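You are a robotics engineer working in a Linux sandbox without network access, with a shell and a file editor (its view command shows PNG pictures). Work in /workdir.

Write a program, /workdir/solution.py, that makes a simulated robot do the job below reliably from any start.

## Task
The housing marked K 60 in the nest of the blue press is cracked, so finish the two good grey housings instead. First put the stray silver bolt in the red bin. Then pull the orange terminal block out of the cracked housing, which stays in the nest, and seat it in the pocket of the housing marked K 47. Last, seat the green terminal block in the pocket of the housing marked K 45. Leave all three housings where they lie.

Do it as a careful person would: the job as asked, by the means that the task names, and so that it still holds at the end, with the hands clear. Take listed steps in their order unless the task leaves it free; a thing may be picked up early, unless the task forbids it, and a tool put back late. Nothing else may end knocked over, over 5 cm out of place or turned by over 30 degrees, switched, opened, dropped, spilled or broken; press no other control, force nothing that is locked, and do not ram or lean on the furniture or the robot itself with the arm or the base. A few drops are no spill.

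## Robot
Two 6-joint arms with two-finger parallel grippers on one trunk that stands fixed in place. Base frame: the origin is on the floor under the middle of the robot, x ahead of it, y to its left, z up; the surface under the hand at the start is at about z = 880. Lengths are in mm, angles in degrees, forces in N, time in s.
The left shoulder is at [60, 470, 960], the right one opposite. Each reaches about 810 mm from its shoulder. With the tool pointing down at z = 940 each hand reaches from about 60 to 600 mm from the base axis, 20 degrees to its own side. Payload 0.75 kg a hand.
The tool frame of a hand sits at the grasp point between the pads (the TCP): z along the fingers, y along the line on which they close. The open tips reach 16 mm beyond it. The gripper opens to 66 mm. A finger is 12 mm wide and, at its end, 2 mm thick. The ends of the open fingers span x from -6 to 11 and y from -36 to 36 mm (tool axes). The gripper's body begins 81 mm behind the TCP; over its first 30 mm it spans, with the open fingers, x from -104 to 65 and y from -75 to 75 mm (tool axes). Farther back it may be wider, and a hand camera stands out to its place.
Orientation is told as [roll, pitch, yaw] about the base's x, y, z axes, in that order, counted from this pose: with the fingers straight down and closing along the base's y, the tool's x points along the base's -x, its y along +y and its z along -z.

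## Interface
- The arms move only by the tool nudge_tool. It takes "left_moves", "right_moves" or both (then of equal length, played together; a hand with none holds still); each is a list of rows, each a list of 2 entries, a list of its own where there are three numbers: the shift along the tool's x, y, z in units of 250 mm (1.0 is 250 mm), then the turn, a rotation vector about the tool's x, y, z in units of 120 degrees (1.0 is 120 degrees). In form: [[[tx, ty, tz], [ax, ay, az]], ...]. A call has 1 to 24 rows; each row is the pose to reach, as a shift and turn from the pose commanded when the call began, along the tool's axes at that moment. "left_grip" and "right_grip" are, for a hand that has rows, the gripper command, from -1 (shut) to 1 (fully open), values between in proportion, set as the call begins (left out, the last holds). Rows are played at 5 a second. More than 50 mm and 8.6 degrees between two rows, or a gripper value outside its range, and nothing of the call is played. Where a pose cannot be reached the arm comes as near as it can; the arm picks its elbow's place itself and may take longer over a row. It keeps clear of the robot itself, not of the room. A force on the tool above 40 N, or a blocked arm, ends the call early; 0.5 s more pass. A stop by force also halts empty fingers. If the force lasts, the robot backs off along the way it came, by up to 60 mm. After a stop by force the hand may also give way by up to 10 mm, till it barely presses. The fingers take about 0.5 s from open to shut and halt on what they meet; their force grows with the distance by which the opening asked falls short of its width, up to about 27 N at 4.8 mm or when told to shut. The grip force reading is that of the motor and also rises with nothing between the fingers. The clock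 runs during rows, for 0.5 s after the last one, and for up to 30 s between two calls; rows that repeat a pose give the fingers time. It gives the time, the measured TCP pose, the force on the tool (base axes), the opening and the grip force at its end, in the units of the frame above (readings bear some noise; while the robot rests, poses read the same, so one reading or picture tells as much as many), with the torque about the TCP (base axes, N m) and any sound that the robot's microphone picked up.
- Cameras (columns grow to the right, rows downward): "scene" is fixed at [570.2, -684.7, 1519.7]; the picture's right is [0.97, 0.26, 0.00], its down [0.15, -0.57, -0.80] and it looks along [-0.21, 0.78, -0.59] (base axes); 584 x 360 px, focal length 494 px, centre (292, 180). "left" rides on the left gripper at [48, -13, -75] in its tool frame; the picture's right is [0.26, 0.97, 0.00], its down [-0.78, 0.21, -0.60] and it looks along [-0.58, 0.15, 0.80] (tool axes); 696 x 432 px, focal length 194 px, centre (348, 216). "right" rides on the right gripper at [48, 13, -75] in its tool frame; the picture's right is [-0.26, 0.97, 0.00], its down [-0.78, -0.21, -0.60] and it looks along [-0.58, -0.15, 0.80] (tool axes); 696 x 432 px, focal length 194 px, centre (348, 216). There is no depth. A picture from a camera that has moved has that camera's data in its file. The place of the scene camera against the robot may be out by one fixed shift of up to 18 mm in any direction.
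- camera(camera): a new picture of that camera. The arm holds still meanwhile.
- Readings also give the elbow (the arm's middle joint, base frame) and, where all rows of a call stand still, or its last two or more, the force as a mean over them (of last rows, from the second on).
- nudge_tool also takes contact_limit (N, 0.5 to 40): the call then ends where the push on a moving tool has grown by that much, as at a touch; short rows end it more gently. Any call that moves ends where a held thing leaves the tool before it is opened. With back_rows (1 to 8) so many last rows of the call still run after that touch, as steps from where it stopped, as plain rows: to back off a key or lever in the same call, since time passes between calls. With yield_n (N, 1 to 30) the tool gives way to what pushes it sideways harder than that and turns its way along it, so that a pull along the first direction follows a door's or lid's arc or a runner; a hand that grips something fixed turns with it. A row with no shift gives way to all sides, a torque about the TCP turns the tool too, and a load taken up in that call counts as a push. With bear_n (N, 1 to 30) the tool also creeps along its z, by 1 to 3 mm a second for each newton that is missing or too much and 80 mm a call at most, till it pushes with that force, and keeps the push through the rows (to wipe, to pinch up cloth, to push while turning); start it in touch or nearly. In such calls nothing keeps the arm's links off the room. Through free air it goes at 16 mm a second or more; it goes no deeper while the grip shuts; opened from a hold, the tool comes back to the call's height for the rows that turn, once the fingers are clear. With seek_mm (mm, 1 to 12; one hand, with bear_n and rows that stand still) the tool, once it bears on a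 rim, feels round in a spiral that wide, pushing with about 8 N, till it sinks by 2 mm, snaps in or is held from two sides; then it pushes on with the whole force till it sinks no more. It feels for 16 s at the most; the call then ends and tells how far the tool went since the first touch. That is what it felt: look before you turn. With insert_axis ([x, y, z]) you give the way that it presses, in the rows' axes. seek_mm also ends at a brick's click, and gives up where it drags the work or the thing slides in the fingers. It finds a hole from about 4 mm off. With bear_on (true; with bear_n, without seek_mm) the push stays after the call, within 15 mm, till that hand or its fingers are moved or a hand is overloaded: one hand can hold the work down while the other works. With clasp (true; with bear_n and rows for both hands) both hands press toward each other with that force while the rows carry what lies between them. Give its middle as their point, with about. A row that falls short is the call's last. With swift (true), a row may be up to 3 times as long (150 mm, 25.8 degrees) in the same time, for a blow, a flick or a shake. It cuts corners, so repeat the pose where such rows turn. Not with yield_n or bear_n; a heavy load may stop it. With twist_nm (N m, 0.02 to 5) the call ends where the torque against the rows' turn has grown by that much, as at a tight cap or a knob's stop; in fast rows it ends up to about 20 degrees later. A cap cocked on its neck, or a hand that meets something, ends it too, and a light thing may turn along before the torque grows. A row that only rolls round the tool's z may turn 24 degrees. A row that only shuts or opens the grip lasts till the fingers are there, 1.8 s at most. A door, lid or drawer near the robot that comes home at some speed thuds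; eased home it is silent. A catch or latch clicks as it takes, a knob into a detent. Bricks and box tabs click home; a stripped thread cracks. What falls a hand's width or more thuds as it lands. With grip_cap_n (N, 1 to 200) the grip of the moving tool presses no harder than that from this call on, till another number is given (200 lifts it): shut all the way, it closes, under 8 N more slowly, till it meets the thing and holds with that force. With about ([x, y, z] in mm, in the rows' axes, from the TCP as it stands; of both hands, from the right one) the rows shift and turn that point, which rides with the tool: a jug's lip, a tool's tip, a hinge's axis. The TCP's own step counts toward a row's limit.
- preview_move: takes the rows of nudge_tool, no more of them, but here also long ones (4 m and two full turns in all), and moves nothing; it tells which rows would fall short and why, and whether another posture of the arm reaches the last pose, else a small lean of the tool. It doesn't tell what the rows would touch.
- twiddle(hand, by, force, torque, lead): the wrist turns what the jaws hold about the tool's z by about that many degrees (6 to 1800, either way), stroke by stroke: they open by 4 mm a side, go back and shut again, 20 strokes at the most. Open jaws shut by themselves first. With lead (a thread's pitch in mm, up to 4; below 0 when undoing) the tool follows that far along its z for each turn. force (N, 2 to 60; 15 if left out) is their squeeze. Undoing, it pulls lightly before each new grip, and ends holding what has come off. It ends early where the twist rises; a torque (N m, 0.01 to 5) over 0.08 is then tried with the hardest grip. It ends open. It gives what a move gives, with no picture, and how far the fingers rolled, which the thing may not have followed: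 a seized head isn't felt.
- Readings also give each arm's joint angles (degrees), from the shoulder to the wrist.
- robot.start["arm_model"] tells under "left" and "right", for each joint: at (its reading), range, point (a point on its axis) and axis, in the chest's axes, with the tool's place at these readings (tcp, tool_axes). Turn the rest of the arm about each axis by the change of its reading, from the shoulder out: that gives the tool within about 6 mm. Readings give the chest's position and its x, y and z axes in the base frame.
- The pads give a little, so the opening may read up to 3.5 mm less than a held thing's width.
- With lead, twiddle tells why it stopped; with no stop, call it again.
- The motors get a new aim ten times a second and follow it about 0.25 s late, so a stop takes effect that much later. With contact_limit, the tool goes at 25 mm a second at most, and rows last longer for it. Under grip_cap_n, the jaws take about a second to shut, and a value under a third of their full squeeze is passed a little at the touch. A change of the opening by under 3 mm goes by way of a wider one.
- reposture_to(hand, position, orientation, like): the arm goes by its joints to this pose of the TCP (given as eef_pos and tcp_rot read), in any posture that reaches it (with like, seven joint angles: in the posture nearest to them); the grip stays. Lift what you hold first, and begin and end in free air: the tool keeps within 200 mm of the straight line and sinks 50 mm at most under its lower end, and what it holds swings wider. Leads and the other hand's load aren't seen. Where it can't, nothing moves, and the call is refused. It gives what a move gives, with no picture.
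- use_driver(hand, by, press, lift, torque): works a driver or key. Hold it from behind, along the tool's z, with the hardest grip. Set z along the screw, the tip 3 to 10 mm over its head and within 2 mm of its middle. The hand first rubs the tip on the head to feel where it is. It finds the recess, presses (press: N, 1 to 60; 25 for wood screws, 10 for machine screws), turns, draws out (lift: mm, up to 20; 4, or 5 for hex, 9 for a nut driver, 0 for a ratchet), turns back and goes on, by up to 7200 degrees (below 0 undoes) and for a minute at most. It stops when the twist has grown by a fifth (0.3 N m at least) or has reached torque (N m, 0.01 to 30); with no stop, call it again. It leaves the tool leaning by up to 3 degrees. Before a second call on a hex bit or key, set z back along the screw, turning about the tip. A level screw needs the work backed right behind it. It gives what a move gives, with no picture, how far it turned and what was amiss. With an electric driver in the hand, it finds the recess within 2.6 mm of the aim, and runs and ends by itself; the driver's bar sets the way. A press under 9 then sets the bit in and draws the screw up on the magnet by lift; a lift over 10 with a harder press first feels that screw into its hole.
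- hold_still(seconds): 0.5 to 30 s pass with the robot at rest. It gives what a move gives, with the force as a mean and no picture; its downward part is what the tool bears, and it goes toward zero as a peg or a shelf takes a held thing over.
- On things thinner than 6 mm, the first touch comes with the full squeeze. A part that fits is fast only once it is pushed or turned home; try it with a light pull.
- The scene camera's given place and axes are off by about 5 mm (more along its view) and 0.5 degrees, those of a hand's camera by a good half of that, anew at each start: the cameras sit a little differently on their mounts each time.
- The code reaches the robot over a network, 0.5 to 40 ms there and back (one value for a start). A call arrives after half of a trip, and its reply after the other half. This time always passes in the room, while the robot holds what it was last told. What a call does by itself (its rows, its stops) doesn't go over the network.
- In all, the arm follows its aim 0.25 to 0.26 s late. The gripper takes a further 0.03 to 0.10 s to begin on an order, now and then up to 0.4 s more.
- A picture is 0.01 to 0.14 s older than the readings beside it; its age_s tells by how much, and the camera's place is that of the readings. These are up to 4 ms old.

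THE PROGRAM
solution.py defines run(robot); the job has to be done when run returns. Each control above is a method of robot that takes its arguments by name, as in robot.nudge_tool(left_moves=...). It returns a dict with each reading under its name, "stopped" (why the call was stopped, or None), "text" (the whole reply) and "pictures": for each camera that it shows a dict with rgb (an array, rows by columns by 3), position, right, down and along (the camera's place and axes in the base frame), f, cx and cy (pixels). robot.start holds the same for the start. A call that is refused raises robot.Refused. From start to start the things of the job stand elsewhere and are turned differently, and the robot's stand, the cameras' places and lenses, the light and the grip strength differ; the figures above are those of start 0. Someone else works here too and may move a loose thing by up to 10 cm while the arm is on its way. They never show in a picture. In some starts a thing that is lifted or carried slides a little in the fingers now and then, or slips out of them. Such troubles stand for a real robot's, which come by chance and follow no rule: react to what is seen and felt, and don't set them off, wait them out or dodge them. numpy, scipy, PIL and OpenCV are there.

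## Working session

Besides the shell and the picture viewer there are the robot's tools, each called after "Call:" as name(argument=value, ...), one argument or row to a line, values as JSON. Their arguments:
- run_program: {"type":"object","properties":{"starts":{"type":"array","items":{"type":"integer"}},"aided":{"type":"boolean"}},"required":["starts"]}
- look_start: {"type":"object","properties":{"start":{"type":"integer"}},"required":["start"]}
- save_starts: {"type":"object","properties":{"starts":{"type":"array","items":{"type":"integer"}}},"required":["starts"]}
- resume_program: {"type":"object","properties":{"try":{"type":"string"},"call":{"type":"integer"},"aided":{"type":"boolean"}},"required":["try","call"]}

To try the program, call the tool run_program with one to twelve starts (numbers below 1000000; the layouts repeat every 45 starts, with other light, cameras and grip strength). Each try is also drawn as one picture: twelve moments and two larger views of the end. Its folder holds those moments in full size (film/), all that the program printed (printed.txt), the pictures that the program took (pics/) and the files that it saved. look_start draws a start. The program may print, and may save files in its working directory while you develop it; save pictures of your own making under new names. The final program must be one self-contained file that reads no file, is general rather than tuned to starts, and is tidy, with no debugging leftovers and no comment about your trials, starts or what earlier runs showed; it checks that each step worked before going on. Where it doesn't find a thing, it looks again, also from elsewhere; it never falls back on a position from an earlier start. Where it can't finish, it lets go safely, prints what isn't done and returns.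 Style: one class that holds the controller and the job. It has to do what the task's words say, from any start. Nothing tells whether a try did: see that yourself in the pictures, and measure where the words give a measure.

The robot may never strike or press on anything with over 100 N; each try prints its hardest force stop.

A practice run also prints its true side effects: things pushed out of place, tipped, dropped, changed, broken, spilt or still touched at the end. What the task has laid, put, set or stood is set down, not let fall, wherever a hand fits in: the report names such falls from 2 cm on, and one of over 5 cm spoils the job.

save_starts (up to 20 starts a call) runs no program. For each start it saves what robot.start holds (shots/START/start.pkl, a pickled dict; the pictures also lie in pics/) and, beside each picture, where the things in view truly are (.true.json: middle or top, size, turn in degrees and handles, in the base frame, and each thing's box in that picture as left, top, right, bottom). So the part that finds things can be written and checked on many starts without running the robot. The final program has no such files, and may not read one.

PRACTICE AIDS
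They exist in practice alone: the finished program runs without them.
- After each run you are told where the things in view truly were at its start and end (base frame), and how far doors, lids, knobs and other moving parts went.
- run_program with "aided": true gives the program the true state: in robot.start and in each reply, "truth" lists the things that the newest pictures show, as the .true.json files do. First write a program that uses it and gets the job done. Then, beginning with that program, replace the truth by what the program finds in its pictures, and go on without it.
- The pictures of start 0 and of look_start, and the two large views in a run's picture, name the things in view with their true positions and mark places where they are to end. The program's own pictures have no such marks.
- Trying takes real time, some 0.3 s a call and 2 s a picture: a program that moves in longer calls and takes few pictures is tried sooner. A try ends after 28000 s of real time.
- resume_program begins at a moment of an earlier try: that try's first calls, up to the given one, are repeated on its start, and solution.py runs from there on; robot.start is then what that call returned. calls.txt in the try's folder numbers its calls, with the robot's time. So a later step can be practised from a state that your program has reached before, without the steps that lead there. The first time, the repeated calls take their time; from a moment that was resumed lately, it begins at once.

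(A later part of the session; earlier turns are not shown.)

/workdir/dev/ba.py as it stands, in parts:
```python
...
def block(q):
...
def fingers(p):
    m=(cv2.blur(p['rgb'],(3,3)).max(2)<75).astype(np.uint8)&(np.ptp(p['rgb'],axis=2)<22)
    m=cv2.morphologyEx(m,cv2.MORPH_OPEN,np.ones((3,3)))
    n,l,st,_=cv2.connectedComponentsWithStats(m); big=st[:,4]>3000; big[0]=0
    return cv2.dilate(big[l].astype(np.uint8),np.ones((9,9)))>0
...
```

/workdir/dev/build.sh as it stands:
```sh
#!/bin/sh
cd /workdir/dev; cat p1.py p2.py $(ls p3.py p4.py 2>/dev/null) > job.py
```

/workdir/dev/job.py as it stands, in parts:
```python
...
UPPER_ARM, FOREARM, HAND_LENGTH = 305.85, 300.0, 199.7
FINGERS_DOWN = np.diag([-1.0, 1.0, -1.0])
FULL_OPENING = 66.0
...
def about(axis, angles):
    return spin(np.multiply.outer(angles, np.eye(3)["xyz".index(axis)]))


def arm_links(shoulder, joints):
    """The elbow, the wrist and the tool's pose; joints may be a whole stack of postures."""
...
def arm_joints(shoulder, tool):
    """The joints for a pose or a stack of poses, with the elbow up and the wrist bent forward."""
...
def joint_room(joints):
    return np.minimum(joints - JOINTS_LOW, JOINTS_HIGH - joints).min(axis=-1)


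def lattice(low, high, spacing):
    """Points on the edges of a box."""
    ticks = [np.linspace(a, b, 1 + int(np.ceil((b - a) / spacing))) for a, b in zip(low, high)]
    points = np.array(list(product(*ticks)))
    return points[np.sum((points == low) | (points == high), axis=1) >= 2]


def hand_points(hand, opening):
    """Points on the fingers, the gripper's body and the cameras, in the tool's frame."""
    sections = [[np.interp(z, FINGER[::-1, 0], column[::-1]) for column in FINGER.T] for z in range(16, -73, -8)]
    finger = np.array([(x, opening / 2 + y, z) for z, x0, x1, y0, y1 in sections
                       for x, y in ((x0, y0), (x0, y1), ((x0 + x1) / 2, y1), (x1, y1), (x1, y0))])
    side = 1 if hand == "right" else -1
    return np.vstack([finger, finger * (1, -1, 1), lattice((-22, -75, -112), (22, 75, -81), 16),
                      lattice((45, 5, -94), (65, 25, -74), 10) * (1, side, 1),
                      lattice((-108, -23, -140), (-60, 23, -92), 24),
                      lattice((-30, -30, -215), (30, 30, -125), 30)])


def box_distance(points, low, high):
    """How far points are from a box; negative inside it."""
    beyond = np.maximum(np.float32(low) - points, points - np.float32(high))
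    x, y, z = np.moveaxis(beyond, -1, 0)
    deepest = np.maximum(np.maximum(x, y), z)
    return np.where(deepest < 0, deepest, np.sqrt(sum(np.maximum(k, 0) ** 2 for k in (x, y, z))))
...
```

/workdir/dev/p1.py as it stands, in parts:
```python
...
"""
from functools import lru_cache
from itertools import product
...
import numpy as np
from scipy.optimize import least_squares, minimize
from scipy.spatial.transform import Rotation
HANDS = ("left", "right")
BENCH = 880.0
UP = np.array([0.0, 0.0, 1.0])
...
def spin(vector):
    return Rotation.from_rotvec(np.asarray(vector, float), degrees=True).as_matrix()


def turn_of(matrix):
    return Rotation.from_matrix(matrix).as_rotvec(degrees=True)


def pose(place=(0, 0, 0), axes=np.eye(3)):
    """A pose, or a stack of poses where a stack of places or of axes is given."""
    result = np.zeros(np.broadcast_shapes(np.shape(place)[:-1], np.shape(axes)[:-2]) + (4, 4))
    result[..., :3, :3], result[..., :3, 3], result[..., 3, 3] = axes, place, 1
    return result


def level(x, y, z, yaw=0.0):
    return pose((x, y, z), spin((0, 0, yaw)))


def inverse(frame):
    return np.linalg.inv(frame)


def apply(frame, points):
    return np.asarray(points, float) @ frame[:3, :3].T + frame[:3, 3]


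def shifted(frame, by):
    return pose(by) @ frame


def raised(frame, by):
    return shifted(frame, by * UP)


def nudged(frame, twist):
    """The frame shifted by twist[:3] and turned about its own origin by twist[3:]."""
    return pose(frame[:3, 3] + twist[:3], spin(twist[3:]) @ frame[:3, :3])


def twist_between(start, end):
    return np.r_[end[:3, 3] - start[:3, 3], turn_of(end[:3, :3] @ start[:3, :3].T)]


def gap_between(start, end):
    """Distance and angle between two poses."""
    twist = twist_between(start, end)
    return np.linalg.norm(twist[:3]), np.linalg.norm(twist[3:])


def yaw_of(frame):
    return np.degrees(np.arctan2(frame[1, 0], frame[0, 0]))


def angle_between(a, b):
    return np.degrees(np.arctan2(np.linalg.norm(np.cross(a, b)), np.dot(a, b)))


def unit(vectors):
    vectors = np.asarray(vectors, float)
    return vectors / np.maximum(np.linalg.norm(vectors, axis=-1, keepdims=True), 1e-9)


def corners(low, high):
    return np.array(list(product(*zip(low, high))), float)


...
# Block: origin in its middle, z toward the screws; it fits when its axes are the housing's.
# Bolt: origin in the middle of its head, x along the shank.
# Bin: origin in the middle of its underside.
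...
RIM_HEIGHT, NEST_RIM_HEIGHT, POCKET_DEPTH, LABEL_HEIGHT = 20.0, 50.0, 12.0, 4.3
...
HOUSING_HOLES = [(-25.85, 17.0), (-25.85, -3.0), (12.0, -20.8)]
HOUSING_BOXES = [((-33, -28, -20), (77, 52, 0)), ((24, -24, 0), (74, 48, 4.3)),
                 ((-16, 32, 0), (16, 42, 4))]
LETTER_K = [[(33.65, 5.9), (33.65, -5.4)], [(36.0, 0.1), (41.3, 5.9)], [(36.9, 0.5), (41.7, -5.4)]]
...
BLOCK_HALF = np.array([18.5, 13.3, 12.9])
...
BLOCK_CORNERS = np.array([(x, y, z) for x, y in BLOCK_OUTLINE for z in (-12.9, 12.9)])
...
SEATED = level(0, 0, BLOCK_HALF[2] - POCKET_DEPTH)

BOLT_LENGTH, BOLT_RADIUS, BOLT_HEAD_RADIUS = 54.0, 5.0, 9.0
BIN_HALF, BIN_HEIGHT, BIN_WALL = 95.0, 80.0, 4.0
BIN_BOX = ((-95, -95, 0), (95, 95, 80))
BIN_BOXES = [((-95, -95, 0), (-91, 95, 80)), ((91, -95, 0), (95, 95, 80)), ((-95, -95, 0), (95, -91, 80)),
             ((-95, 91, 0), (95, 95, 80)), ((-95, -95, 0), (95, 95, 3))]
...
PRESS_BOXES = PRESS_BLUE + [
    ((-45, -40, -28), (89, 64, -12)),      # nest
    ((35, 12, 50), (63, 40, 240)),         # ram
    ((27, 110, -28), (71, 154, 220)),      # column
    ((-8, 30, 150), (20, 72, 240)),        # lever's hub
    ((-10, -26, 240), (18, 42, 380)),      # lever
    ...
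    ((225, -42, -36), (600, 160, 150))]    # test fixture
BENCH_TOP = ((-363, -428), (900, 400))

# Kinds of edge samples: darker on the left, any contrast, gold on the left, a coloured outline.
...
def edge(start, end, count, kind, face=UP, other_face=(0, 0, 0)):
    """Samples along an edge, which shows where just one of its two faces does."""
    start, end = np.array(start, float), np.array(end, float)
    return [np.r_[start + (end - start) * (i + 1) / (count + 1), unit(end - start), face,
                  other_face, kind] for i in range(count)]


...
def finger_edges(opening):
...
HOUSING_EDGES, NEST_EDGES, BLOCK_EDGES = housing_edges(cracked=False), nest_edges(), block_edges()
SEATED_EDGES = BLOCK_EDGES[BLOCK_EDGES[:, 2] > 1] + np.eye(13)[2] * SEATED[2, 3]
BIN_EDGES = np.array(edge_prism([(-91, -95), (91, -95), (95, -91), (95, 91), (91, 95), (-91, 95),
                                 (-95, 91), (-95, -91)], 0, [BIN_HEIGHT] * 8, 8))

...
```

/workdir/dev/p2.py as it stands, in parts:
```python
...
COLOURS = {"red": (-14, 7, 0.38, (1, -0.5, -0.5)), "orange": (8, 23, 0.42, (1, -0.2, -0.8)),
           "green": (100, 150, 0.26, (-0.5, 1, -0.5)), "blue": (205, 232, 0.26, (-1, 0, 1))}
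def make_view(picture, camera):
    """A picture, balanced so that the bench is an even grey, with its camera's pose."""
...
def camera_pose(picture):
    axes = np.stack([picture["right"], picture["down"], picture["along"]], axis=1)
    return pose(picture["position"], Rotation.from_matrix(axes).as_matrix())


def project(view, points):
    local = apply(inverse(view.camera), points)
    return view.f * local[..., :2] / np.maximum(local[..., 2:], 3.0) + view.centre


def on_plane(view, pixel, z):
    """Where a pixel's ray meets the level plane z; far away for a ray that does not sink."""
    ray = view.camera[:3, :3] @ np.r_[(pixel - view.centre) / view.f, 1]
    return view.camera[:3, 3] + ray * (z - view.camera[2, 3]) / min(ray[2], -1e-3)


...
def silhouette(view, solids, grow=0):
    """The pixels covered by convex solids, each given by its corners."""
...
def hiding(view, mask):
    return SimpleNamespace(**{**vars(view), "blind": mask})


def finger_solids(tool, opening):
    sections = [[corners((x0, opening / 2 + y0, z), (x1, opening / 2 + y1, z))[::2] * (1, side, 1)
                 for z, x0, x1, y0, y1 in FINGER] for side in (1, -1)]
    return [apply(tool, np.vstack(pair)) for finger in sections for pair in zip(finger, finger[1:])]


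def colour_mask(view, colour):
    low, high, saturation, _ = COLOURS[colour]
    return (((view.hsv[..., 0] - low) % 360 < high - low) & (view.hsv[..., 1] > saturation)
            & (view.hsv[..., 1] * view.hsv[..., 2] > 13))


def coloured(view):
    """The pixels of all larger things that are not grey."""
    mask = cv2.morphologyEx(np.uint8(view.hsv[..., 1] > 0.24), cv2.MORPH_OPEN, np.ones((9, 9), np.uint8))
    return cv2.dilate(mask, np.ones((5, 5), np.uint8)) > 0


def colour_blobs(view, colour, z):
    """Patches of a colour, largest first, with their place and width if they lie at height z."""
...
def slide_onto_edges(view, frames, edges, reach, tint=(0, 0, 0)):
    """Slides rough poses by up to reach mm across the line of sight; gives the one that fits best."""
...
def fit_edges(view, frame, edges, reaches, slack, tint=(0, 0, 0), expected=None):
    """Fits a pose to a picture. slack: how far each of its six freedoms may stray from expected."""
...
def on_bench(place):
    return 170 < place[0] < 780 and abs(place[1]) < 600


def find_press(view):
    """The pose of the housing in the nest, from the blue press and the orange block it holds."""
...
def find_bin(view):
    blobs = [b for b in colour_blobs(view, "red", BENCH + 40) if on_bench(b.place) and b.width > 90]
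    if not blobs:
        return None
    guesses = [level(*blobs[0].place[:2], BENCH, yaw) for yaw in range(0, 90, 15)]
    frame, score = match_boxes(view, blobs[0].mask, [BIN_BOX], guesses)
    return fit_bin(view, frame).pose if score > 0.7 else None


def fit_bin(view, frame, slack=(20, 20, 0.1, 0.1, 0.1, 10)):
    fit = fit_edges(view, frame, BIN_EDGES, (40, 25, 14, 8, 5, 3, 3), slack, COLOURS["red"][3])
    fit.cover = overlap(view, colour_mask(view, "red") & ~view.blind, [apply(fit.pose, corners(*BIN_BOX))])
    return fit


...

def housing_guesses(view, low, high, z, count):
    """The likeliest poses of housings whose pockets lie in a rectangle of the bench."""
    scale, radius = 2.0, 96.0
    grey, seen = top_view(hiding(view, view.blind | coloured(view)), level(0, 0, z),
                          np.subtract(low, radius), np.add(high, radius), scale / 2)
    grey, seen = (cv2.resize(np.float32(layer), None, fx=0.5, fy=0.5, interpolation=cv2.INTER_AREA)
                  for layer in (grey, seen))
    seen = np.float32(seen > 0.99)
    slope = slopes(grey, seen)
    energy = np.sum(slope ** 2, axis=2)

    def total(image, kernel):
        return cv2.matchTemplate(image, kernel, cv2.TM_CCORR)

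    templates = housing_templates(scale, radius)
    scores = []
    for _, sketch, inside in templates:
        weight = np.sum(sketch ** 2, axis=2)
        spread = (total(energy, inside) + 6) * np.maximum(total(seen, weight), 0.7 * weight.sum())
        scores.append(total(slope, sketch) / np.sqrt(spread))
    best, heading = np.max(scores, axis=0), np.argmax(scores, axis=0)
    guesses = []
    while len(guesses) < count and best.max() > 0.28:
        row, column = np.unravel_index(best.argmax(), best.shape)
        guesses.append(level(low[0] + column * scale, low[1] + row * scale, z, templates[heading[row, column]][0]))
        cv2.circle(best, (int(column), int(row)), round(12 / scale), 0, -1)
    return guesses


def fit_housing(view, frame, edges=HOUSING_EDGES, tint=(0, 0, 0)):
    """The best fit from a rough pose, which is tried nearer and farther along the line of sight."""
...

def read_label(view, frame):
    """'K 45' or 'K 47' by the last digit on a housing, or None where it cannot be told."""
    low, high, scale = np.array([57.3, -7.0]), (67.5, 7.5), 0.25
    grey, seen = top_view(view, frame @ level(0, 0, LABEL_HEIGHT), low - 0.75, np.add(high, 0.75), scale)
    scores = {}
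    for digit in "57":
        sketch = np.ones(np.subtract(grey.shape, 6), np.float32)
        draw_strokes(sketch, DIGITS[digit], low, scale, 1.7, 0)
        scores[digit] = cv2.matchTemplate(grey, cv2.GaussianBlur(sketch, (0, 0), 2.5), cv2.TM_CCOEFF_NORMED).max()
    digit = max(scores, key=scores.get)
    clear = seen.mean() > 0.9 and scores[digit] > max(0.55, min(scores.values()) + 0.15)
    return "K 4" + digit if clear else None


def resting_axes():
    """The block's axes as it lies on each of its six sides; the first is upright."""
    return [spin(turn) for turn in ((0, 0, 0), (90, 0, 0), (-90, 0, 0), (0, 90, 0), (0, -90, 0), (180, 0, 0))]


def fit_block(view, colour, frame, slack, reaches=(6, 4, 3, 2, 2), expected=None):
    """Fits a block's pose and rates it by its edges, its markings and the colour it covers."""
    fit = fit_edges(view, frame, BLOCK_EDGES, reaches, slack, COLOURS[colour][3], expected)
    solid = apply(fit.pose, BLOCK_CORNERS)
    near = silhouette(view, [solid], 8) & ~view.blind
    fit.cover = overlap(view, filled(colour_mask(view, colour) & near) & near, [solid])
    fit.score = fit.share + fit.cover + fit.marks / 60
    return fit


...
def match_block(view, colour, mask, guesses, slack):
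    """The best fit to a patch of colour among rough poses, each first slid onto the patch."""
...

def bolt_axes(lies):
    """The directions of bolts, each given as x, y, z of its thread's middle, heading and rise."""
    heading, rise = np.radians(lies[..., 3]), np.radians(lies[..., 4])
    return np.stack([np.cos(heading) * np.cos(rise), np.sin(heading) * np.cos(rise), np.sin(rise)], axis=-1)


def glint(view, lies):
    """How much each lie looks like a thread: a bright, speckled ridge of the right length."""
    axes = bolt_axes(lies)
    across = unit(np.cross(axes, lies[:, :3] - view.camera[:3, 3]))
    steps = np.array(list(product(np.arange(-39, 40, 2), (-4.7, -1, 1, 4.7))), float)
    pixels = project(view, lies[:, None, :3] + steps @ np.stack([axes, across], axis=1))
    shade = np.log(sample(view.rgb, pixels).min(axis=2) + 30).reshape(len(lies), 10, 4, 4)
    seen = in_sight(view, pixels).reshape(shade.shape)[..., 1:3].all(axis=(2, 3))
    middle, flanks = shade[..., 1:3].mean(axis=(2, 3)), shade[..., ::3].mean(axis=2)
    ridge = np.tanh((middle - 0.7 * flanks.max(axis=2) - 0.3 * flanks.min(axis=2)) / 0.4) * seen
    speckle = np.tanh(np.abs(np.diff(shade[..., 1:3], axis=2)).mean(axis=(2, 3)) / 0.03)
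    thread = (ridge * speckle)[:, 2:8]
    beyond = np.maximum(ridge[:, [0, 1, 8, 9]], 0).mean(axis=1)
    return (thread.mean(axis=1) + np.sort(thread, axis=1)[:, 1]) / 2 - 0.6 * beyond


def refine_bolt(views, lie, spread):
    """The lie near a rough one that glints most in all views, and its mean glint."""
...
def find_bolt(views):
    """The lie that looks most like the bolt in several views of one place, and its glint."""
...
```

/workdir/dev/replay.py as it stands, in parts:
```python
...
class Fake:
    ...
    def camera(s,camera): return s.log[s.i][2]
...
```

View /workdir/view/a.png

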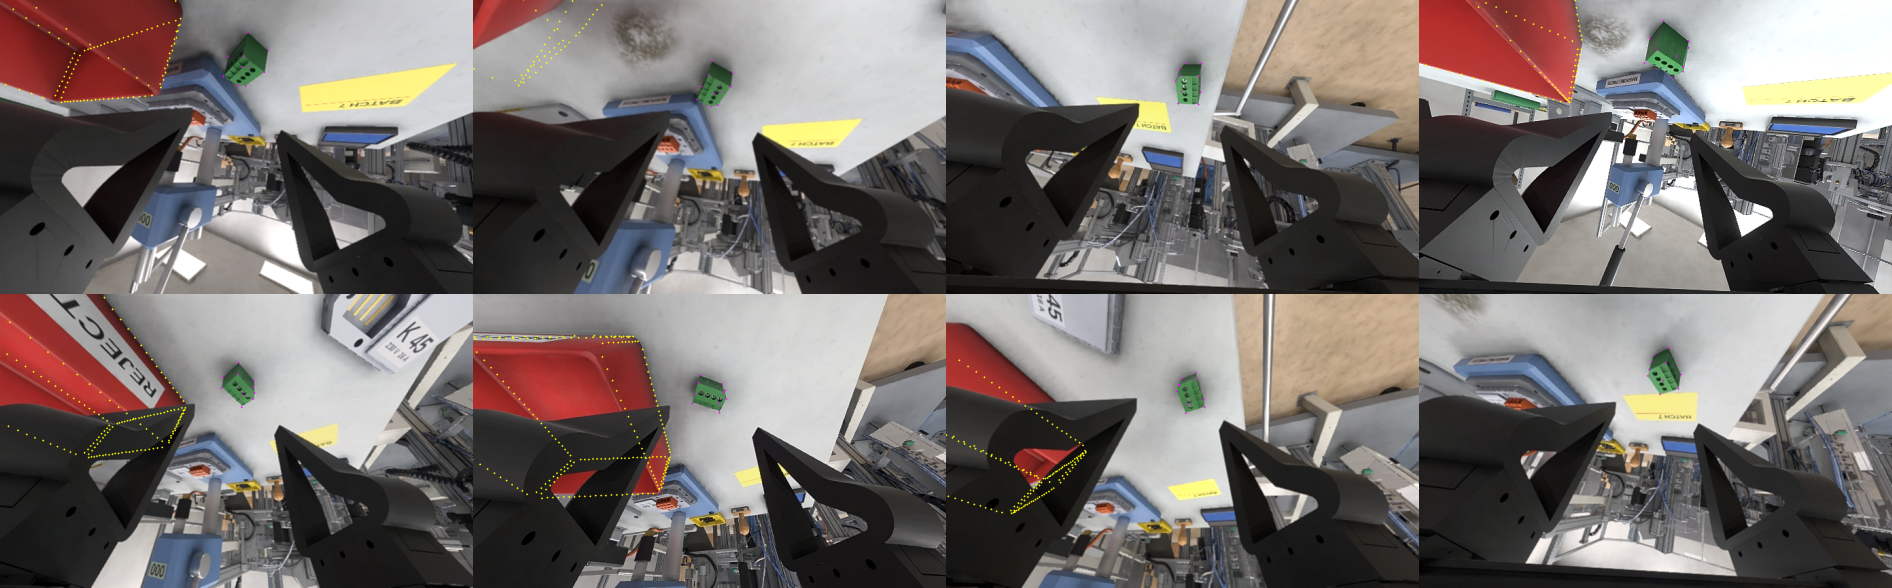

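```bash
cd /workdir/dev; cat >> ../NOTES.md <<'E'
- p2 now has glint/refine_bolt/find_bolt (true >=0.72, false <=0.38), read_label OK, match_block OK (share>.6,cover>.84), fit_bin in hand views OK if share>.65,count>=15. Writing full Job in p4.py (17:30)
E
python - <<'E'
s=open('p1.py').read()
s=s.replace('''HOUSING_BOXES = [((-33, -28, -20), (77, 52, 0)), ((24, -24, 0), (74, 48, 4.3)),
                 ((-16, 32, 0), (16, 42, 4))]''','''HOUSING_BOXES = [((-32, -14, -20), (77, 52, 0)), ((-26, -21, -20), (77, 52, 0)), ((-19, -28, -20), (77, 52, 0)),
                 ((24, -24, 0), (74, 48, 4.3)), ((-16, 32, 0), (16, 42, 4))]''')
s=s.replace('''BOLT_LENGTH, BOLT_RADIUS, BOLT_HEAD_RADIUS = 54.0, 5.0, 9.0
BIN_HALF, BIN_HEIGHT, BIN_WALL = 95.0, 80.0, 4.0
''','''BOLT_BOX = ((-30, -7, -7), (30, 7, 7))
BIN_HEIGHT, BIN_FLOOR = 80.0, 3.0
''')
s=s.replace("[BIN_HEIGHT] * 8, 8))","[BIN_HEIGHT] * 8, 5))")
s=s.replace("# Bolt: origin in the middle of its head, x along the shank.","# Bolt: origin in the middle of its thread, x along it.")
s=s.replace('''BENCH_TOP = ((-363, -428), (900, 400))
''','''BENCH_TOP = ((-363, -428, -999), (900, 400, 999))

NEST = "K 60"
HOUSINGS = ("K 47", "K 45")
SOLIDS = {"bin": BIN_BOXES, "bolt": [BOLT_BOX], "press": PRESS_BOXES, NEST: HOUSING_BOXES,
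          **dict.fromkeys(HOUSINGS, HOUSING_BOXES), **dict.fromkeys(("orange", "green"), [(-BLOCK_HALF, BLOCK_HALF)])}
''')
s=s.replace('''    return np.asarray(points, float) @ frame[:3, :3].T + frame[:3, 3]
''','''    """Points moved by a pose, or by each of a stack of poses."""
    place = frame[:3, 3] if frame.ndim == 2 else frame[..., None, :3, 3]
    return np.asarray(points, float) @ np.swapaxes(frame[..., :3, :3], -1, -2) + place
''')
s=s.replace('''    return pose(frame[:3, 3] + twist[:3], spin(twist[3:]) @ frame[:3, :3])''','''    return pose(frame[..., :3, 3] + twist[..., :3], spin(twist[..., 3:]) @ frame[..., :3, :3])''')
s=s.replace('''def yaw_of(''','''def line_between(start, end, step, turn=8.0):
    """Poses from just after start up to end, at most step mm and turn degrees apart."""
    distance, angle = gap_between(start, end)
    count = max(1, int(np.ceil(max(distance / step, angle / turn))))
    return nudged(start, np.outer(np.arange(1, count + 1) / count, twist_between(start, end)))


def yaw_of(''')
s=s.replace("from scipy.optimize import least_squares, minimize","from scipy.optimize import minimize")
open('p1.py','w').write(s)
s=open('p3.py').read()
s=s.replace('''                      lattice((-30, -30, -215), (30, 30, -125), 30)])''','''                      lattice((-30, -30, -215), (30, 30, -125), 30),
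                      np.linspace((16, 4 * side, -25), (48, 13 * side, -75), 7)])''')
s=s.replace('''"""Points on the fingers, the gripper's body and the cameras, in the tool's frame."""''','''"""Points on the fingers, the gripper's body, the cameras and the line of sight, in the tool's frame."""''')
s+='''

def distance_from(points, frame, boxes):
    local = np.float32(apply(inverse(frame), points))
    return np.min([box_distance(local, *box) for box in boxes], axis=0)


# ------------------------------------------------------------------------------------ grasps

FINGERTIP = np.array([3.0, 0.0, 16.0])
SET_DOWN_TILTS = np.arange(-45, 56, 5)


def combinations(*choices):
    return np.array(list(product(*choices)), float).T


def pointing(tip, heading, tilt, lean=0.0):
    """The tool with its fingertips at a place. Tilt swings them toward the heading, the camera under them."""
    return pose(tip, about("z", heading) @ about("x", lean) @ FINGERS_DOWN @ about("y", -tilt)) @ pose(-FINGERTIP)


def block_grasps(block, skews, depth):
    """Grips on a block from above, in its own frame. Skewed ones turn it as the fingers close."""
    top = max(resting_axes(), key=lambda axes: (block[:3, :3] @ axes.T)[2, 2])
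    half = np.abs(top) @ BLOCK_HALF
    side, skew, tilt = combinations((0, 90, 180, 270), skews, np.arange(-55, 76, 5))
    tip = np.outer(half[2] - depth + 5 * np.abs(np.sin(np.radians(tilt))), UP)
    width = 2 * np.where(side % 180, half[0], half[1])
    return SimpleNamespace(poses=pose(axes=top.T) @ pointing(tip, side + skew, tilt),
                           openings=width + 14 + np.abs(skew) / 3, costs=(tilt / 50) ** 2 + np.abs(skew) / 8)


def bolt_grasps(bolt):
    """Grips across the bolt's thread, in its own frame."""
    along, flip, tilt, lean, opening = combinations((-14, -7, 0, 7, 14, 19, -19), (0, 180), range(-45, 46, 15),
                                                    (0, 12, -12, 24, -24), (20, 28))
    axis = apply(bolt, np.outer(along, (1, 0, 0)))
    lowest = BENCH + 2 + np.abs(np.sin(np.radians([lean, tilt])) * [opening / 2, 5 + 0 * opening]).sum(axis=0)
    tip = np.c_[axis[:, :2], np.maximum(axis[:, 2] - 8, lowest)]
    shallow = np.maximum(tip[:, 2] - axis[:, 2] + 6, 0)
    return SimpleNamespace(poses=inverse(bolt) @ pointing(tip, yaw_of(bolt) + flip, tilt, lean), openings=opening,
                           costs=(along / 14) ** 2 + (tilt / 40) ** 2 + (lean / 20) ** 2 + (28 - opening) / 10
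                           + shallow ** 2 / 2)


def bin_grasps(_):
    """Pinches on the bin's walls, in its own frame."""
    wall, along, flip, tilt = combinations((0, 90, 180, 270), range(-50, 51, 25), (0, 180), range(-45, 46, 15))
    tip = np.outer(along, (1, 0, 0)) + (0, 93, BIN_HEIGHT - 20)
    return SimpleNamespace(poses=pose(axes=about("z", wall)) @ pointing(tip, flip, tilt),
                           openings=np.full(len(wall), 40.0), costs=(along / 50) ** 2 + (tilt / 30) ** 2)


def set_down_costs(holds):
    """For blocks held so in the tool, how badly each of SET_DOWN_TILTS stands them upright."""
    upward = pointing((0, 0, 0), 0, SET_DOWN_TILTS)[:, 2, :3] @ holds[..., :3, :3]
    lean = np.degrees(np.arccos(np.clip(np.abs(upward).max(axis=-1), 0, 1)))
    quarter_turns = np.round(1 - upward[..., 2])
    return np.where(lean < 24, lean / 10 + (SET_DOWN_TILTS / 55) ** 4 + 10 * quarter_turns, np.inf)


def lowered_onto(tools, load, height):
    """Tool poses, each moved up or down till the lowest point of its load is at a height."""
    return shifted(tools, np.outer(height - apply(tools, load)[..., 2].min(axis=1), UP))
'''
open('p3.py','w').write(s)
s=open('p2.py').read()
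s=s.replace('''def glint(view, lies):''','''def bolt_pose(lie):
    return pose(lie[:3], spin((0, 0, lie[3])) @ spin((0, -lie[4], 0)))


def bolt_lie(frame):
    return np.r_[frame[:3, 3], yaw_of(frame), 90 - angle_between(frame[:3, 0], UP)]


def glint(view, lies):''')
s=s.replace('''    return fit_bin(view, frame).pose if score > 0.7 else None''','''    return fit_bin(view, frame, (20, 20, 0.1, 0.1, 0.1, 10)).pose if score > 0.7 else None''')
s=s.replace('''def fit_bin(view, frame, slack=(20, 20, 0.1, 0.1, 0.1, 10)):
    fit = fit_edges(view, frame, BIN_EDGES, (40, 25, 14, 8, 5, 3, 3), slack, COLOURS["red"][3])''','''def fit_bin(view, frame, slack):
    first = float(np.clip(25 * view.f / np.linalg.norm(frame[:3, 3] - view.camera[:3, 3]), 14, 40))
    fit = fit_edges(view, frame, BIN_EDGES, (first, 0.7 * first, 8, 5, 3, 3), slack, COLOURS["red"][3])''')
open('p2.py','w').write(s)
E
cat > p4.py <<'E'


# --------------------------------------------------------------------------------------- job

class Job:
    """The controller and the job. A RuntimeError is a setback: the step is then taken up again."""

    HOVER = 95.0

    def __init__(self, robot):
        self.robot, self.state = robot, robot.start
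        chest = np.array(robot.start["chest position"])
        self.shoulder = {hand: chest + robot.start["arm_model"][hand]["point"][1] for hand in HANDS}
        self.aim = {hand: self.reading(hand) for hand in HANDS}
        # How far each joint ends from its aim after it has turned up (first row) or down.
        self.play = {hand: np.array([[-0.15, 0.2, -0.1, -0.1, 0.0, -0.2], [0.15, 2.3, 0.55, 0.1, 0.2, 0.2]])
                     for hand in HANDS}
        self.bias = {hand: np.zeros(6) for hand in HANDS}
        self.mount = {hand: self.find_mount(hand) for hand in HANDS}
        self.hand = None
        self.things = {}
        self.held = None
        self.bin_shift = np.zeros(3)

    # ------------------------------------------------------------------------------- moving

    def reading(self, hand):
        axes = Rotation.from_euler("xyz", self.state[hand + "_tcp_rot"], degrees=True).as_matrix()
        return pose(self.state[hand + "_eef_pos"], axes @ FINGERS_DOWN)

    def tool(self):
        """The working hand's pose: its reading, corrected by what its camera has shown."""
        return nudged(self.reading(self.hand), self.bias[self.hand])

    def opening(self):
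        return self.state[self.hand + "_opening"]

    def send(self, aims, **options):
        hand, rows = self.hand, []
        for aim in aims:
            rows += list(line_between(rows[-1] if rows else self.aim[hand], aim, 48, 8.4))
        for first in range(0, len(rows), 24):
            steps = inverse(self.aim[hand]) @ rows[first:first + 24]
            moves = [[(step[:3, 3] / 250).tolist(), (turn_of(step[:3, :3]) / 120).tolist()] for step in steps]
            self.state = self.robot.nudge_tool(**{hand + "_moves": moves}, **options)
            stopped = self.state["stopped"]
            self.aim[hand] = self.reading(hand) if stopped else self.aim[hand] @ steps[-1]
            if stopped:
                self.state = self.robot.hold_still(seconds=0.5)
            if self.held and self.opening() < 0.4 * self.held.width - 2:
                name, self.held = self.held.name, None
                self.things[name] = level(*self.tool()[:2, 3], BENCH + 10)
                raise RuntimeError(f"{name}: slipped out of the fingers")
            if stopped:
                raise RuntimeError(stopped)

    def grip(self, opening, rows=2):
        self.send([self.aim[self.hand]] * rows, **{self.hand + "_grip": min(1, 2 * opening / FULL_OPENING - 1)})

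    def follow(self, path):
        """Plays a path of poses, leading each joint by the play that its friction gives it."""
        hand, shoulder = self.hand, self.shoulder[self.hand]
        joints = arm_joints(shoulder, np.vstack([[self.reading(hand)], nudged(np.array(path), -self.bias[hand])]))
        if np.ptp(joints[:, 1]) < 0.3:
            joints = sparing_shoulder(shoulder, joints)
        way = np.clip(np.diff(joints, axis=0) * len(path) / 0.1, -1, 1)
        rising, falling = self.play[hand]
        lag = (rising + falling) / 2 + np.vstack([way[0], way]) * (rising - falling) / 2
        aims = arm_links(shoulder, joints - lag)[2]
        self.send([*aims, aims[-1]])
        miss = np.clip(arm_joints(shoulder, self.reading(hand)) - joints[-1], -0.6, 0.6)
        for joint in np.flatnonzero(np.abs(way[-1, :3]) == 1):
            self.play[hand][int(way[-1, joint] < 0), joint] += 0.3 * miss[joint]

    def move(self, goal, step=15):
        self.follow(line_between(self.tool(), goal, step))

    def press(self, goal):
        """A slow move that may end in contact, and so tells nothing about the joints' play."""
        play = self.play[self.hand].copy()
        self.move(goal, 4)
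        self.play[self.hand] = play

    def above(self, hand, tools, height):
        """Poses on the way out from tool poses: straight up at first, then also back."""
        shift = height * UP - 0.8 * max(0, height - 25) * tools[..., :3, 2] * (1, 1, 0)
        wrist = tools[..., :3, 3] - HAND_LENGTH * tools[..., :3, 2] - self.shoulder[hand]
        before, after = (np.linalg.norm(span, axis=-1, keepdims=True) for span in (wrist + 20 * UP, wrist + shift))
        overreach = np.maximum(after - np.maximum(before, 585), 0)
        return shifted(tools, shift - 1.2 * overreach * unit((wrist + shift) * (1, 1, 0)))

    def rise(self, height):
        self.follow([self.above(self.hand, self.tool(), h) for h in np.linspace(0, height, 2 + int(height / 15))[1:]])

    def travel(self, goal):
        """Goes to a pose in free air by the lowest way that keeps clear of everything."""
        hand, shoulder, start = self.hand, self.shoulder[self.hand], self.tool()
        points = self.body(hand, self.opening())
        ways = []
        for cruise in BENCH + np.arange(35 if self.held else 105, 230, 20):
            lifts = [max(0, cruise - apply(end, points)[:, 2].min()) for end in (start, goal)]
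            up, down = ([self.above(hand, end, h) for h in np.linspace(0, lift, 1 + int(np.ceil(lift / 20)))]
                        for end, lift in zip((start, goal), lifts))
            across = swing_between(shoulder, up[-1], down[-1])
            way = np.array([*up, *across, *down[::-1]])
            gaps = self.clearance(apply(way, points)).min(axis=1)
            leaving, arriving = (np.abs(apply(way, points) - apply(way[end], points)).max(axis=(1, 2)) for end in (0, -1))
            wanted = np.minimum(30, np.minimum(gaps[0] + leaving / 5, gaps[-1] + arriving / 5) - 4)
            ways.append((np.max(wanted - gaps), gaps.min(), way))
            if ways[-1][0] <= 0:
                break
        shortfall, gap, way = min(ways, key=lambda option: option[0])
        if shortfall > 5 and gap < 8:
            raise RuntimeError("no free way")
        self.follow(way[1:])

    def park(self):
        if self.hand:
            if self.tool()[2, 3] < BENCH + 80:
                self.rise(40)
            self.travel(pointing(self.shoulder[self.hand] + (250, 0, 150), 0, 0))
            self.hand = None

    def work_with(self, hand):
        if hand != self.hand:
            self.park()
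            self.hand = hand

    # ----------------------------------------------------------------------------- planning

    def body(self, hand, opening):
        points = hand_points(hand, opening)
        return np.vstack([points, self.load()]) if self.held else points

    def load(self):
        return apply(self.held.pose, lattice(*SOLIDS[self.held.name][-1], 14))

    def clearance(self, points, skip=(), things=None):
        """How far points are from the bench and from the things on it."""
        gaps = np.full(points.shape[:-1], 999.0) if "bench" in skip else points[..., 2] - BENCH
        for name, frame in (things or self.things).items():
            if name not in skip:
                gaps = np.minimum(gaps, distance_from(points, frame, SOLIDS[name]))
        return gaps

    def inland(self, places):
        """How far places are from the bench's edge."""
        return -distance_from(places, self.things["press"], [BENCH_TOP])

    def strain(self, hand, tools, openings, skip=(), things=None):
        """What speaks against each tool pose and the way out from it: joint limits and lack of room."""
        stages = np.array([self.above(hand, tools, height) for height in (0, 20, 55, self.HOVER)])
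        joints = arm_joints(self.shoulder[hand], stages)
        spare = joint_room(joints).min(axis=0)
        possible = (spare > 0) & (np.ptp(joints, axis=0).max(axis=1) < 90)
        costs = np.where(possible, 3 * np.maximum(1 - spare / 12, 0) ** 2, np.inf)
        openings = np.broadcast_to(openings, costs.shape)
        for opening in np.unique(openings[possible]):
            chosen = possible & (openings == opening)
            points = hand_points(hand, opening)
            behind_tips = FINGERTIP[2] - points[:, 2]
            places = apply(stages[:, chosen], points)
            gaps = np.minimum(self.clearance(places, (*skip, "bench"), things),
                              np.where(behind_tips > 20, places[..., 2] - BENCH, 99))
            room = (gaps / np.minimum(2 + behind_tips / 10, 13)).min(axis=(0, 2))
            costs[chosen] += np.where(room > 0.1, 4 * np.maximum(1.5 - room, 0) ** 2, np.inf)
        return costs

    def best_grasp(self, name, grasps, sequel, skip=()):
        """The cheapest hand and grip for a thing; sequel gives the costs of what follows the grip."""
        options = []
        for hand in HANDS:
            tools = self.things[name] @ grasps.poses
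            costs = grasps.costs + self.strain(hand, tools, grasps.openings, skip)
            possible = np.isfinite(costs)
            if possible.any():
                costs[possible] += sequel(hand, grasps.poses[possible])
            if hand == self.hand:
                costs -= 0.7 * np.exp(-np.abs(tools - self.tool())[:, :3, :3].max(axis=(1, 2)))
            best = costs.argmin()
            options.append(SimpleNamespace(hand=hand, pose=grasps.poses[best], opening=grasps.openings[best],
                                           cost=costs[best]))
        return min(options, key=lambda option: option.cost)

    def viewpoints(self, place, count):
        """The nearer hand, and poses from which its camera sees a place from different sides."""
        hand = min(HANDS, key=lambda hand: np.linalg.norm(place - self.shoulder[hand]) - 40 * (hand == self.hand))
        heading, tilt = combinations(range(0, 360, 15), (0, 15, 30, 45, -15, -30, -45))
        tools = self.above(hand, pointing(place, heading, tilt), max(60, BENCH + 115 - place[2]))
        joints = arm_joints(self.shoulder[hand], tools)
        gaps = self.clearance(apply(tools, hand_points(hand, FULL_OPENING))).min(axis=1)
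        eyes = (tools @ self.mount[hand])[:, :3, 3]
        hidden = self.clearance(np.linspace(eyes, place, 40)[:-8], ["bench"]).min(axis=0) < 4
        costs = np.where((joint_room(joints) > 0) & (gaps > 22),
                         np.abs(tilt) / 20 + np.abs(joints[:, 5]) / 120 + 10 * hidden, np.inf)
        chosen = []
        while len(chosen) < count and np.isfinite(costs.min()):
            chosen.append(costs.argmin())
            costs[np.linalg.norm(eyes - eyes[chosen[-1]], axis=1) < 60] = np.inf
        return hand, tools[chosen]

    # ------------------------------------------------------------------------------- seeing

    def find_mount(self, hand):
        """Where the camera truly sits on the hand, from the fingers' outline in its picture."""
        picture = self.robot.start["pictures"][hand]
        view = make_view(picture, inverse(self.reading(hand)) @ camera_pose(picture))
        view.rgb = np.minimum(view.rgb, 120)
        edges = finger_edges(self.state[hand + "_opening"])
        fits = [fit_edges(view, level(x, y, 0), edges, (12, 8, 5, 3, 2, 2), (3, 3, 3, 0.3, 0.3, 0.3),
                          expected=np.eye(4)) for x, y in ((0, 0), (3, 3), (3, -3), (-3, 3), (-3, -3))]
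        return inverse(max(fits, key=lambda fit: fit.marks).pose) @ view.camera

    def look(self):
        picture = self.robot.camera(camera=self.hand)["pictures"][self.hand]
        view = make_view(picture, self.tool() @ self.mount[self.hand])
        view.blind = silhouette(view, finger_solids(self.tool(), self.opening()), 3)
        return view

    def look_at_scene(self):
        picture = self.robot.camera(camera="scene")["pictures"]["scene"]
        return make_view(picture, camera_pose(picture))

    def look_around(self, place, count):
        """Views of a place from up to count sides, each taken only when it is asked for."""
        hand, tools = self.viewpoints(place, count)
        for tool in tools:
            self.work_with(hand)
            self.travel(tool)
            if self.opening() < 45:
                self.grip(FULL_OPENING)
            yield self.look()

    def search_places(self, near):
        places = [np.array([x, y, BENCH + 15]) for x in (330, 520) for y in (-330, -160, 0, 160, 330)]
        return sorted(places, key=lambda place: np.linalg.norm(place - near))

    def level_on(self, view, frame, height, top=np.eye(3)):
        """Corrects the hand's pose, and a view's, by a thing in it that lies flat at a known height."""
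        tool, upward = self.tool(), frame[:3, :3] @ top[2]
        turned = nudged(tool, np.r_[0, 0, 0, unit(np.cross(upward, UP)) * angle_between(upward, UP)])
        change = turned @ inverse(tool)
        change = raised(change, height - (change @ frame)[2, 3])
        self.bias[self.hand] = twist_between(self.reading(self.hand), change @ tool)
        view.camera = change @ view.camera
        return change @ frame

    def spot_housing(self, view, near, reach):
        """The pose of a loose housing within reach mm of where it was, or None."""
        grey = hiding(view, view.blind | coloured(view))
        fit = fit_edges(grey, near, HOUSING_EDGES, (5, 3, 2, 2), (3, 3, 3, 0.7, 0.7, 1.5))
        if (fit.share < 0.65 or fit.marks < 12) and reach:
            guesses = [near] + housing_guesses(view, near[:2, 3] - reach, near[:2, 3] + reach, 3)
            fits = [fit_housing(grey, guess) for guess in guesses]
            fit = max(fits, key=lambda fit: min(fit.marks, 60) - gap_between(near, fit.pose)[0] / 10)
        return self.level_on(view, fit.pose, BENCH + RIM_HEIGHT) if fit.share > 0.55 and fit.marks > 12 else None

    def see_housing(self, view, name, reach=15):
        frame = self.spot_housing(view, self.things[name], reach)
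        if frame is None or read_label(view, frame) not in (name, None):
            return False
        self.things[name] = frame
        return True

    def see_bin(self, view):
        """Updates the bin's pose where enough of it shows."""
        fit = fit_bin(view, self.things["bin"], (10, 10, 0.5, 0.3, 0.3, 3))
        red = np.mean(colour_mask(view, "red") & ~view.blind)
        if (fit.share < 0.6 or fit.cover < 0.6) and red > 0.04 and (frame := find_bin(view)) is not None:
            fit = fit_bin(view, frame, (10, 10, 0.5, 0.3, 0.3, 3))
        seen = fit.share > 0.6 and fit.cover > 0.6 and fit.count >= 15
        if seen:
            self.things["bin"] = level(*fit.pose[:2, 3], BENCH, yaw_of(fit.pose))
        return seen

    def see_nest(self, view):
        """Updates the press and the cracked housing with the orange block in it."""
        edges, tint, frame = np.vstack([NEST_EDGES, SEATED_EDGES]), COLOURS["orange"][3], self.things[NEST]
        if view.camera[2, 3] - frame[2, 3] > 55:
            fit = fit_housing(view, frame, edges, tint)
            for blob in colour_blobs(view, "orange", frame[2, 3] + 8)[:3]:
                if fit.share < 0.55 and np.linalg.norm(blob.place - frame[:3, 3]) < 70:
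                    fit = fit_housing(view, level(*blob.place[:2], frame[2, 3], yaw_of(frame)), edges, tint)
        else:
            fit = fit_edges(view, slide_onto_edges(view, [frame], edges, 4, tint), edges, (4, 3, 2, 2),
                            (1.5, 1.5, 1.5, 0.1, 0.1, 0.1), tint, frame)
        if fit.share < 0.45 or fit.count < 40:
            return False
        self.things["press"] = self.things[NEST] = self.level_on(view, fit.pose, BENCH + NEST_RIM_HEIGHT)
        self.things["orange"] = self.things[NEST] @ SEATED
        return True

    def see_block(self, view, colour, afresh=False):
        """Updates a loose block's pose; afresh, it may lie anywhere in the view and on any side."""
        near = self.things[colour]
        fit = fit_block(view, colour, near, (4, 4, 4, 1.5, 1.5, 3))
        if afresh or not fit.sure:
            blobs = [blob for blob in colour_blobs(view, colour, BENCH + 14) if on_bench(blob.place)
                     and 15 < blob.width < 75 and np.linalg.norm(blob.place - near[:3, 3]) < 200]
            if not blobs:
                return False
            fit = find_block(view, colour, blobs[0])
            if not fit.sure:
                self.things[colour] = level(*blobs[0].place)
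                return False
        top = max(resting_axes(), key=lambda axes: (fit.pose[:3, :3] @ axes.T)[2, 2])
        flat = angle_between(fit.pose[:3, :3] @ top[2], UP) < 8
        foot = np.r_[fit.pose[:2, 3], BENCH + 2]
        if flat and self.clearance(foot, (colour, "bench")) > 8:
            fit.pose = self.level_on(view, fit.pose, BENCH + np.abs(top[2]) @ BLOCK_HALF, top)
        self.things[colour] = fit.pose
        return True

    def see_held_block(self, view):
        """Measures how the block sits in the fingers, and hides it in the view."""
        colour, bare = self.held.name, hiding(view, np.zeros_like(view.blind))
        expected = self.tool() @ self.held.pose
        fit = fit_block(bare, colour, expected, (3, 3, 3, 4, 4, 4))
        if not fit.sure:
            near = silhouette(view, [apply(expected, 1.6 * BLOCK_CORNERS)]) & colour_mask(view, colour)
            turns = combinations((0, 12, -12), range(-45, 46, 15), (0, 12, -12, 24, -24)).T @ self.tool()[:3, :3].T
            guesses = nudged(expected, np.c_[0 * turns, turns])
            fit = match_block(bare, colour, near, guesses, (5, 5, 5, 8, 8, 8)) if near.any() else fit
        if fit.sure:
            self.held.pose = inverse(self.tool()) @ fit.pose
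        view.blind |= silhouette(view, [apply(self.tool() @ self.held.pose, BLOCK_CORNERS)], 3)
        return fit.sure

    def see_bolt(self, view):
        """Checks that the bolt still lies where it did, and corrects its place."""
        self.see_near_housing(view, self.things["bolt"][:3, 3])
        lie, shine = refine_bolt([view], bolt_lie(self.things["bolt"]), np.array([2, 2, 0.2, 2, 1]))
        if shine > 0.3:
            self.things["bolt"] = bolt_pose(lie)
        return shine > 0.3

    def see_near_housing(self, view, place):
        name = min(HOUSINGS, key=lambda name: np.linalg.norm(self.things[name][:3, 3] - place))
        near = np.linalg.norm(self.things[name][:3, 3] - place) < 200
        return name if near and self.see_housing(view, name, 120) else None

    # ------------------------------------------------------------------------------ finding

    def note_layout(self, view):
        """Notes the press, the bin and the green block where they are still unknown."""
        if "press" not in self.things and (frame := find_press(view)) is not None:
            self.things.update({"press": frame, NEST: frame, "orange": frame @ SEATED})
        if "bin" not in self.things and (frame := find_bin(view)) is not None:
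            self.things["bin"] = frame
        if "green" not in self.things and (place := block_place(view, "green")) is not None:
            self.things["green"] = level(*place)

    def name_housing(self, guess):
        """Reads the label of a housing that was seen from afar; gives how far off that sight was."""
        for view in self.look_around(apply(guess, (25, 0, 0)), 3):
            frame = self.spot_housing(view, guess, 120)
            if frame is not None and (name := read_label(view, frame)):
                self.things[name] = frame
                return frame[:3, 3] - guess[:3, 3]
        return None

    def survey(self):
        wanted = {"press", "bin", "green", *HOUSINGS}
        first = self.look_at_scene()
        self.note_layout(first)
        for hand in HANDS:
            self.work_with(hand)
        self.park()
        second = self.look_at_scene()
        self.note_layout(second)
        guesses = find_housings(first)
        guesses += [new for new in find_housings(second) if all(gap_between(new, old)[0] > 40 for old in guesses)]
        misses = [self.name_housing(guess) for guess in sorted(guesses, key=lambda guess: -guess[1, 3])]
        misses = [miss for miss in misses if miss is not None and np.linalg.norm(miss) < 45]
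        for name in self.things.keys() - set(HOUSINGS) if misses else ():
            self.things[name] = shifted(self.things[name], np.mean(misses, axis=0))
        for place in self.search_places(self.shoulder["right"]):
            if wanted <= self.things.keys():
                return True
            for view in self.look_around(place + 70 * UP, 2):
                self.note_layout(view)
                for guess in find_housings(view):
                    if all(gap_between(guess, frame)[0] > 40 for frame in self.things.values()):
                        self.name_housing(guess)
        raise RuntimeError("not found: " + ", ".join(sorted(wanted - self.things.keys())))

    def find_loose_block(self, colour):
        """Looks where the block was, then where the scene camera shows it, then all over the bench."""
        def inspect(place):
            self.things[colour] = level(*place)
            for view in self.look_around(place, 2):
                if self.see_block(view, colour, afresh=True):
                    self.see_bin(view)
                    return True
            return False

        def inspect_twice(place):
            return inspect(place) or (np.any(self.things[colour][:3, 3] != place) and inspect(self.things[colour][:3, 3]))

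        last = self.things[colour][:3, 3]
        if inspect_twice(last):
            return
        self.park()
        shown = block_place(self.look_at_scene(), colour)
        if not any(map(inspect_twice, ([] if shown is None else [shown]) + self.search_places(last))):
            raise RuntimeError(f"the {colour} block is not to be seen")

    def find_stray_bolt(self):
        """Looks from three sides where the bolt was, then round the housings, then all over the bench."""
        places = [self.things[name][:3, 3] for name in ("bolt", *HOUSINGS) if name in self.things]
        for place in places + self.search_places(places[0]):
            for _ in range(3):
                views, anchors = [], []
                for view in self.look_around(place, 3):
                    name = self.see_near_housing(view, place)
                    self.see_bin(view)
                    press = silhouette(view, [apply(self.things["press"], corners(*box)) for box in PRESS_BOXES], 5)
                    views.append(hiding(view, view.blind | press))
                    anchors.append((name, self.things.get(name)))
                for view, (name, frame) in zip(views, anchors):
                    if name and gap_between(frame, self.things[name])[0] < 12:
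                        view.camera = self.things[name] @ inverse(frame) @ view.camera
                lie, shine = find_bolt(views)
                if lie is None or max(glint(view, lie[None])[0] for view in views) < 0.55:
                    break
                if shine > 0.5 and np.linalg.norm(lie[:2] - place[:2]) < 75:
                    self.things["bolt"] = bolt_pose(lie)
                    return
                place = lie[:3]
        raise RuntimeError("the bolt is not to be seen")

    # ----------------------------------------------------------------------------- handling

    def pick(self, name, grasps_for, sequel, see, skip):
        """Plans a grip, steers into it by the camera, and closes the fingers."""
        for _ in range(4):
            grasps = grasps_for(self.things[name])
            grasp = self.best_grasp(name, grasps, sequel, skip)
            if name != "bin":
                unhindered = self.best_grasp(name, grasps, sequel, (*skip, "bin"))
                if grasp.cost > unhindered.cost + 3 and self.make_room(name, unhindered, grasp.cost, skip):
                    continue
            if np.isinf(grasp.cost):
                raise RuntimeError(f"{name}: no hand can get a grip")
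            self.work_with(grasp.hand)
            hover = self.above(self.hand, self.things[name] @ grasp.pose, self.HOVER - 15)
            if np.all(np.less(gap_between(self.tool(), hover), (35, 14))):
                break
            self.travel(hover)
            self.track(name, see, 60)
        else:
            raise RuntimeError(f"{name}: no settled plan for a grip")
        self.grip(grasp.opening)
        for height in (50, 25, 10, 0, 0, 0):
            self.move(self.above(self.hand, self.things[name] @ grasp.pose, height), 15 if height else 5)
            self.track(name, see, 12)
            if gap_between(self.tool(), self.things[name] @ grasp.pose)[0] < 1.5:
                break
        self.grip(0, rows=4)
        if self.opening() < (0.3 if name == "bin" else 5):
            self.grip(grasp.opening)
            raise RuntimeError(f"{name}: the fingers closed on nothing")
        self.held = SimpleNamespace(name=name, pose=inverse(self.tool()) @ self.things.pop(name), width=self.opening())

    def track(self, name, see, tolerance):
        before, view = self.things[name], self.look()
        if not see(view) or gap_between(before, self.things[name])[0] > tolerance:
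            raise RuntimeError(f"{name}: not where it was")
        if name != "bin":
            self.see_bin(view)

    def release(self, spare):
        held, self.held = self.held, None
        self.things[held.name] = self.tool() @ held.pose
        self.grip(self.opening() + spare, rows=3)

    def lay_down(self, goal):
        self.move(self.above(self.hand, goal, 25))
        self.move(raised(goal, 8), 8)
        self.press(raised(goal, -1))
        self.release(14)
        self.rise(self.HOVER - 15)

    def bin_can_slide(self, shift):
        outline = apply(self.things["bin"], lattice((-95, -95, 5), (95, 95, 15), 10))
        gaps = self.clearance(outline + np.linspace(0 * shift, shift, 10)[:, None], ("bin", "bench")).min(axis=1)
        inland = self.inland(self.things["bin"][:3, 3] + np.array([0 * shift, shift]))
        return gaps.min() >= min(12, gaps[0] - 1) and inland[1] >= min(70, inland[0])

    def make_room(self, name, grasp, hindered_cost, skip):
        """Slides the bin out of the way of a grip, if that helps."""
        tool = (self.things[name] @ grasp.pose)[None]
        free_cost = self.strain(grasp.hand, tool, grasp.opening, (*skip, "bin"))[0]
        options = []
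        for heading, distance in product(np.arange(0, 360, 22.5), (25, 45, 65, 90)):
            shift = about("z", heading)[:, 0] * distance
            if self.bin_can_slide(shift):
                things = {**self.things, "bin": shifted(self.things["bin"], shift)}
                strain = self.strain(grasp.hand, tool, grasp.opening, skip, things)[0] - free_cost
                options.append((grasp.cost + 2 * strain + distance / 60, shift))
        cost, shift = min(options, key=lambda option: option[0], default=(np.inf, None))
        helps = cost < hindered_cost and distance_from(tool[0, :3, 3], self.things["bin"], [BIN_BOX]) > 0
        if helps:
            self.slide_bin(shift)
        return helps

    def slide_bin(self, shift):
        def sequel(hand, grasps):
            return self.strain(hand, shifted(self.things["bin"], shift) @ grasps, 40, ["bin"])

        self.pick("bin", bin_grasps, sequel, lambda view: self.see_bin(view) or self.tool()[2, 3] < BENCH + 135, ())
        start = self.tool()
        try:
            self.move(shifted(start, shift + 3 * UP), 8)
        finally:
            self.bin_shift += (self.tool() - start)[:3, 3] * (1, 1, 0)
            self.release(30)
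        self.rise(60)
        self.see_bin(self.look())

    def seating_costs(self, hand, grasps, housing, skip=()):
        """What speaks against seating a block that is gripped so, without changing the grip."""
        tools = self.things[housing] @ SEATED @ grasps
        tips, eyes = apply(grasps, [FINGERTIP])[:, 0], (grasps @ self.mount[hand])[:, :3, 3]
        fitting = (tips[:, 2] > 0.5) & (eyes[:, 2] > 48) & (grasps[:, 2, 2] < -0.68)
        costs = np.full(len(grasps), np.inf)
        if fitting.any():
            openings = np.where(np.abs(grasps[fitting, 0, 1]) > 0.7, 43, 33)
            costs[fitting] = self.strain(hand, tools[fitting], openings, (housing, *skip))
        return costs + np.maximum(75 - eyes[:, 2], 0) / 15

    def pick_block(self, colour, housing, in_nest=False):
        def sequel(hand, grasps):
            return np.minimum(self.seating_costs(hand, grasps, housing, [colour]),
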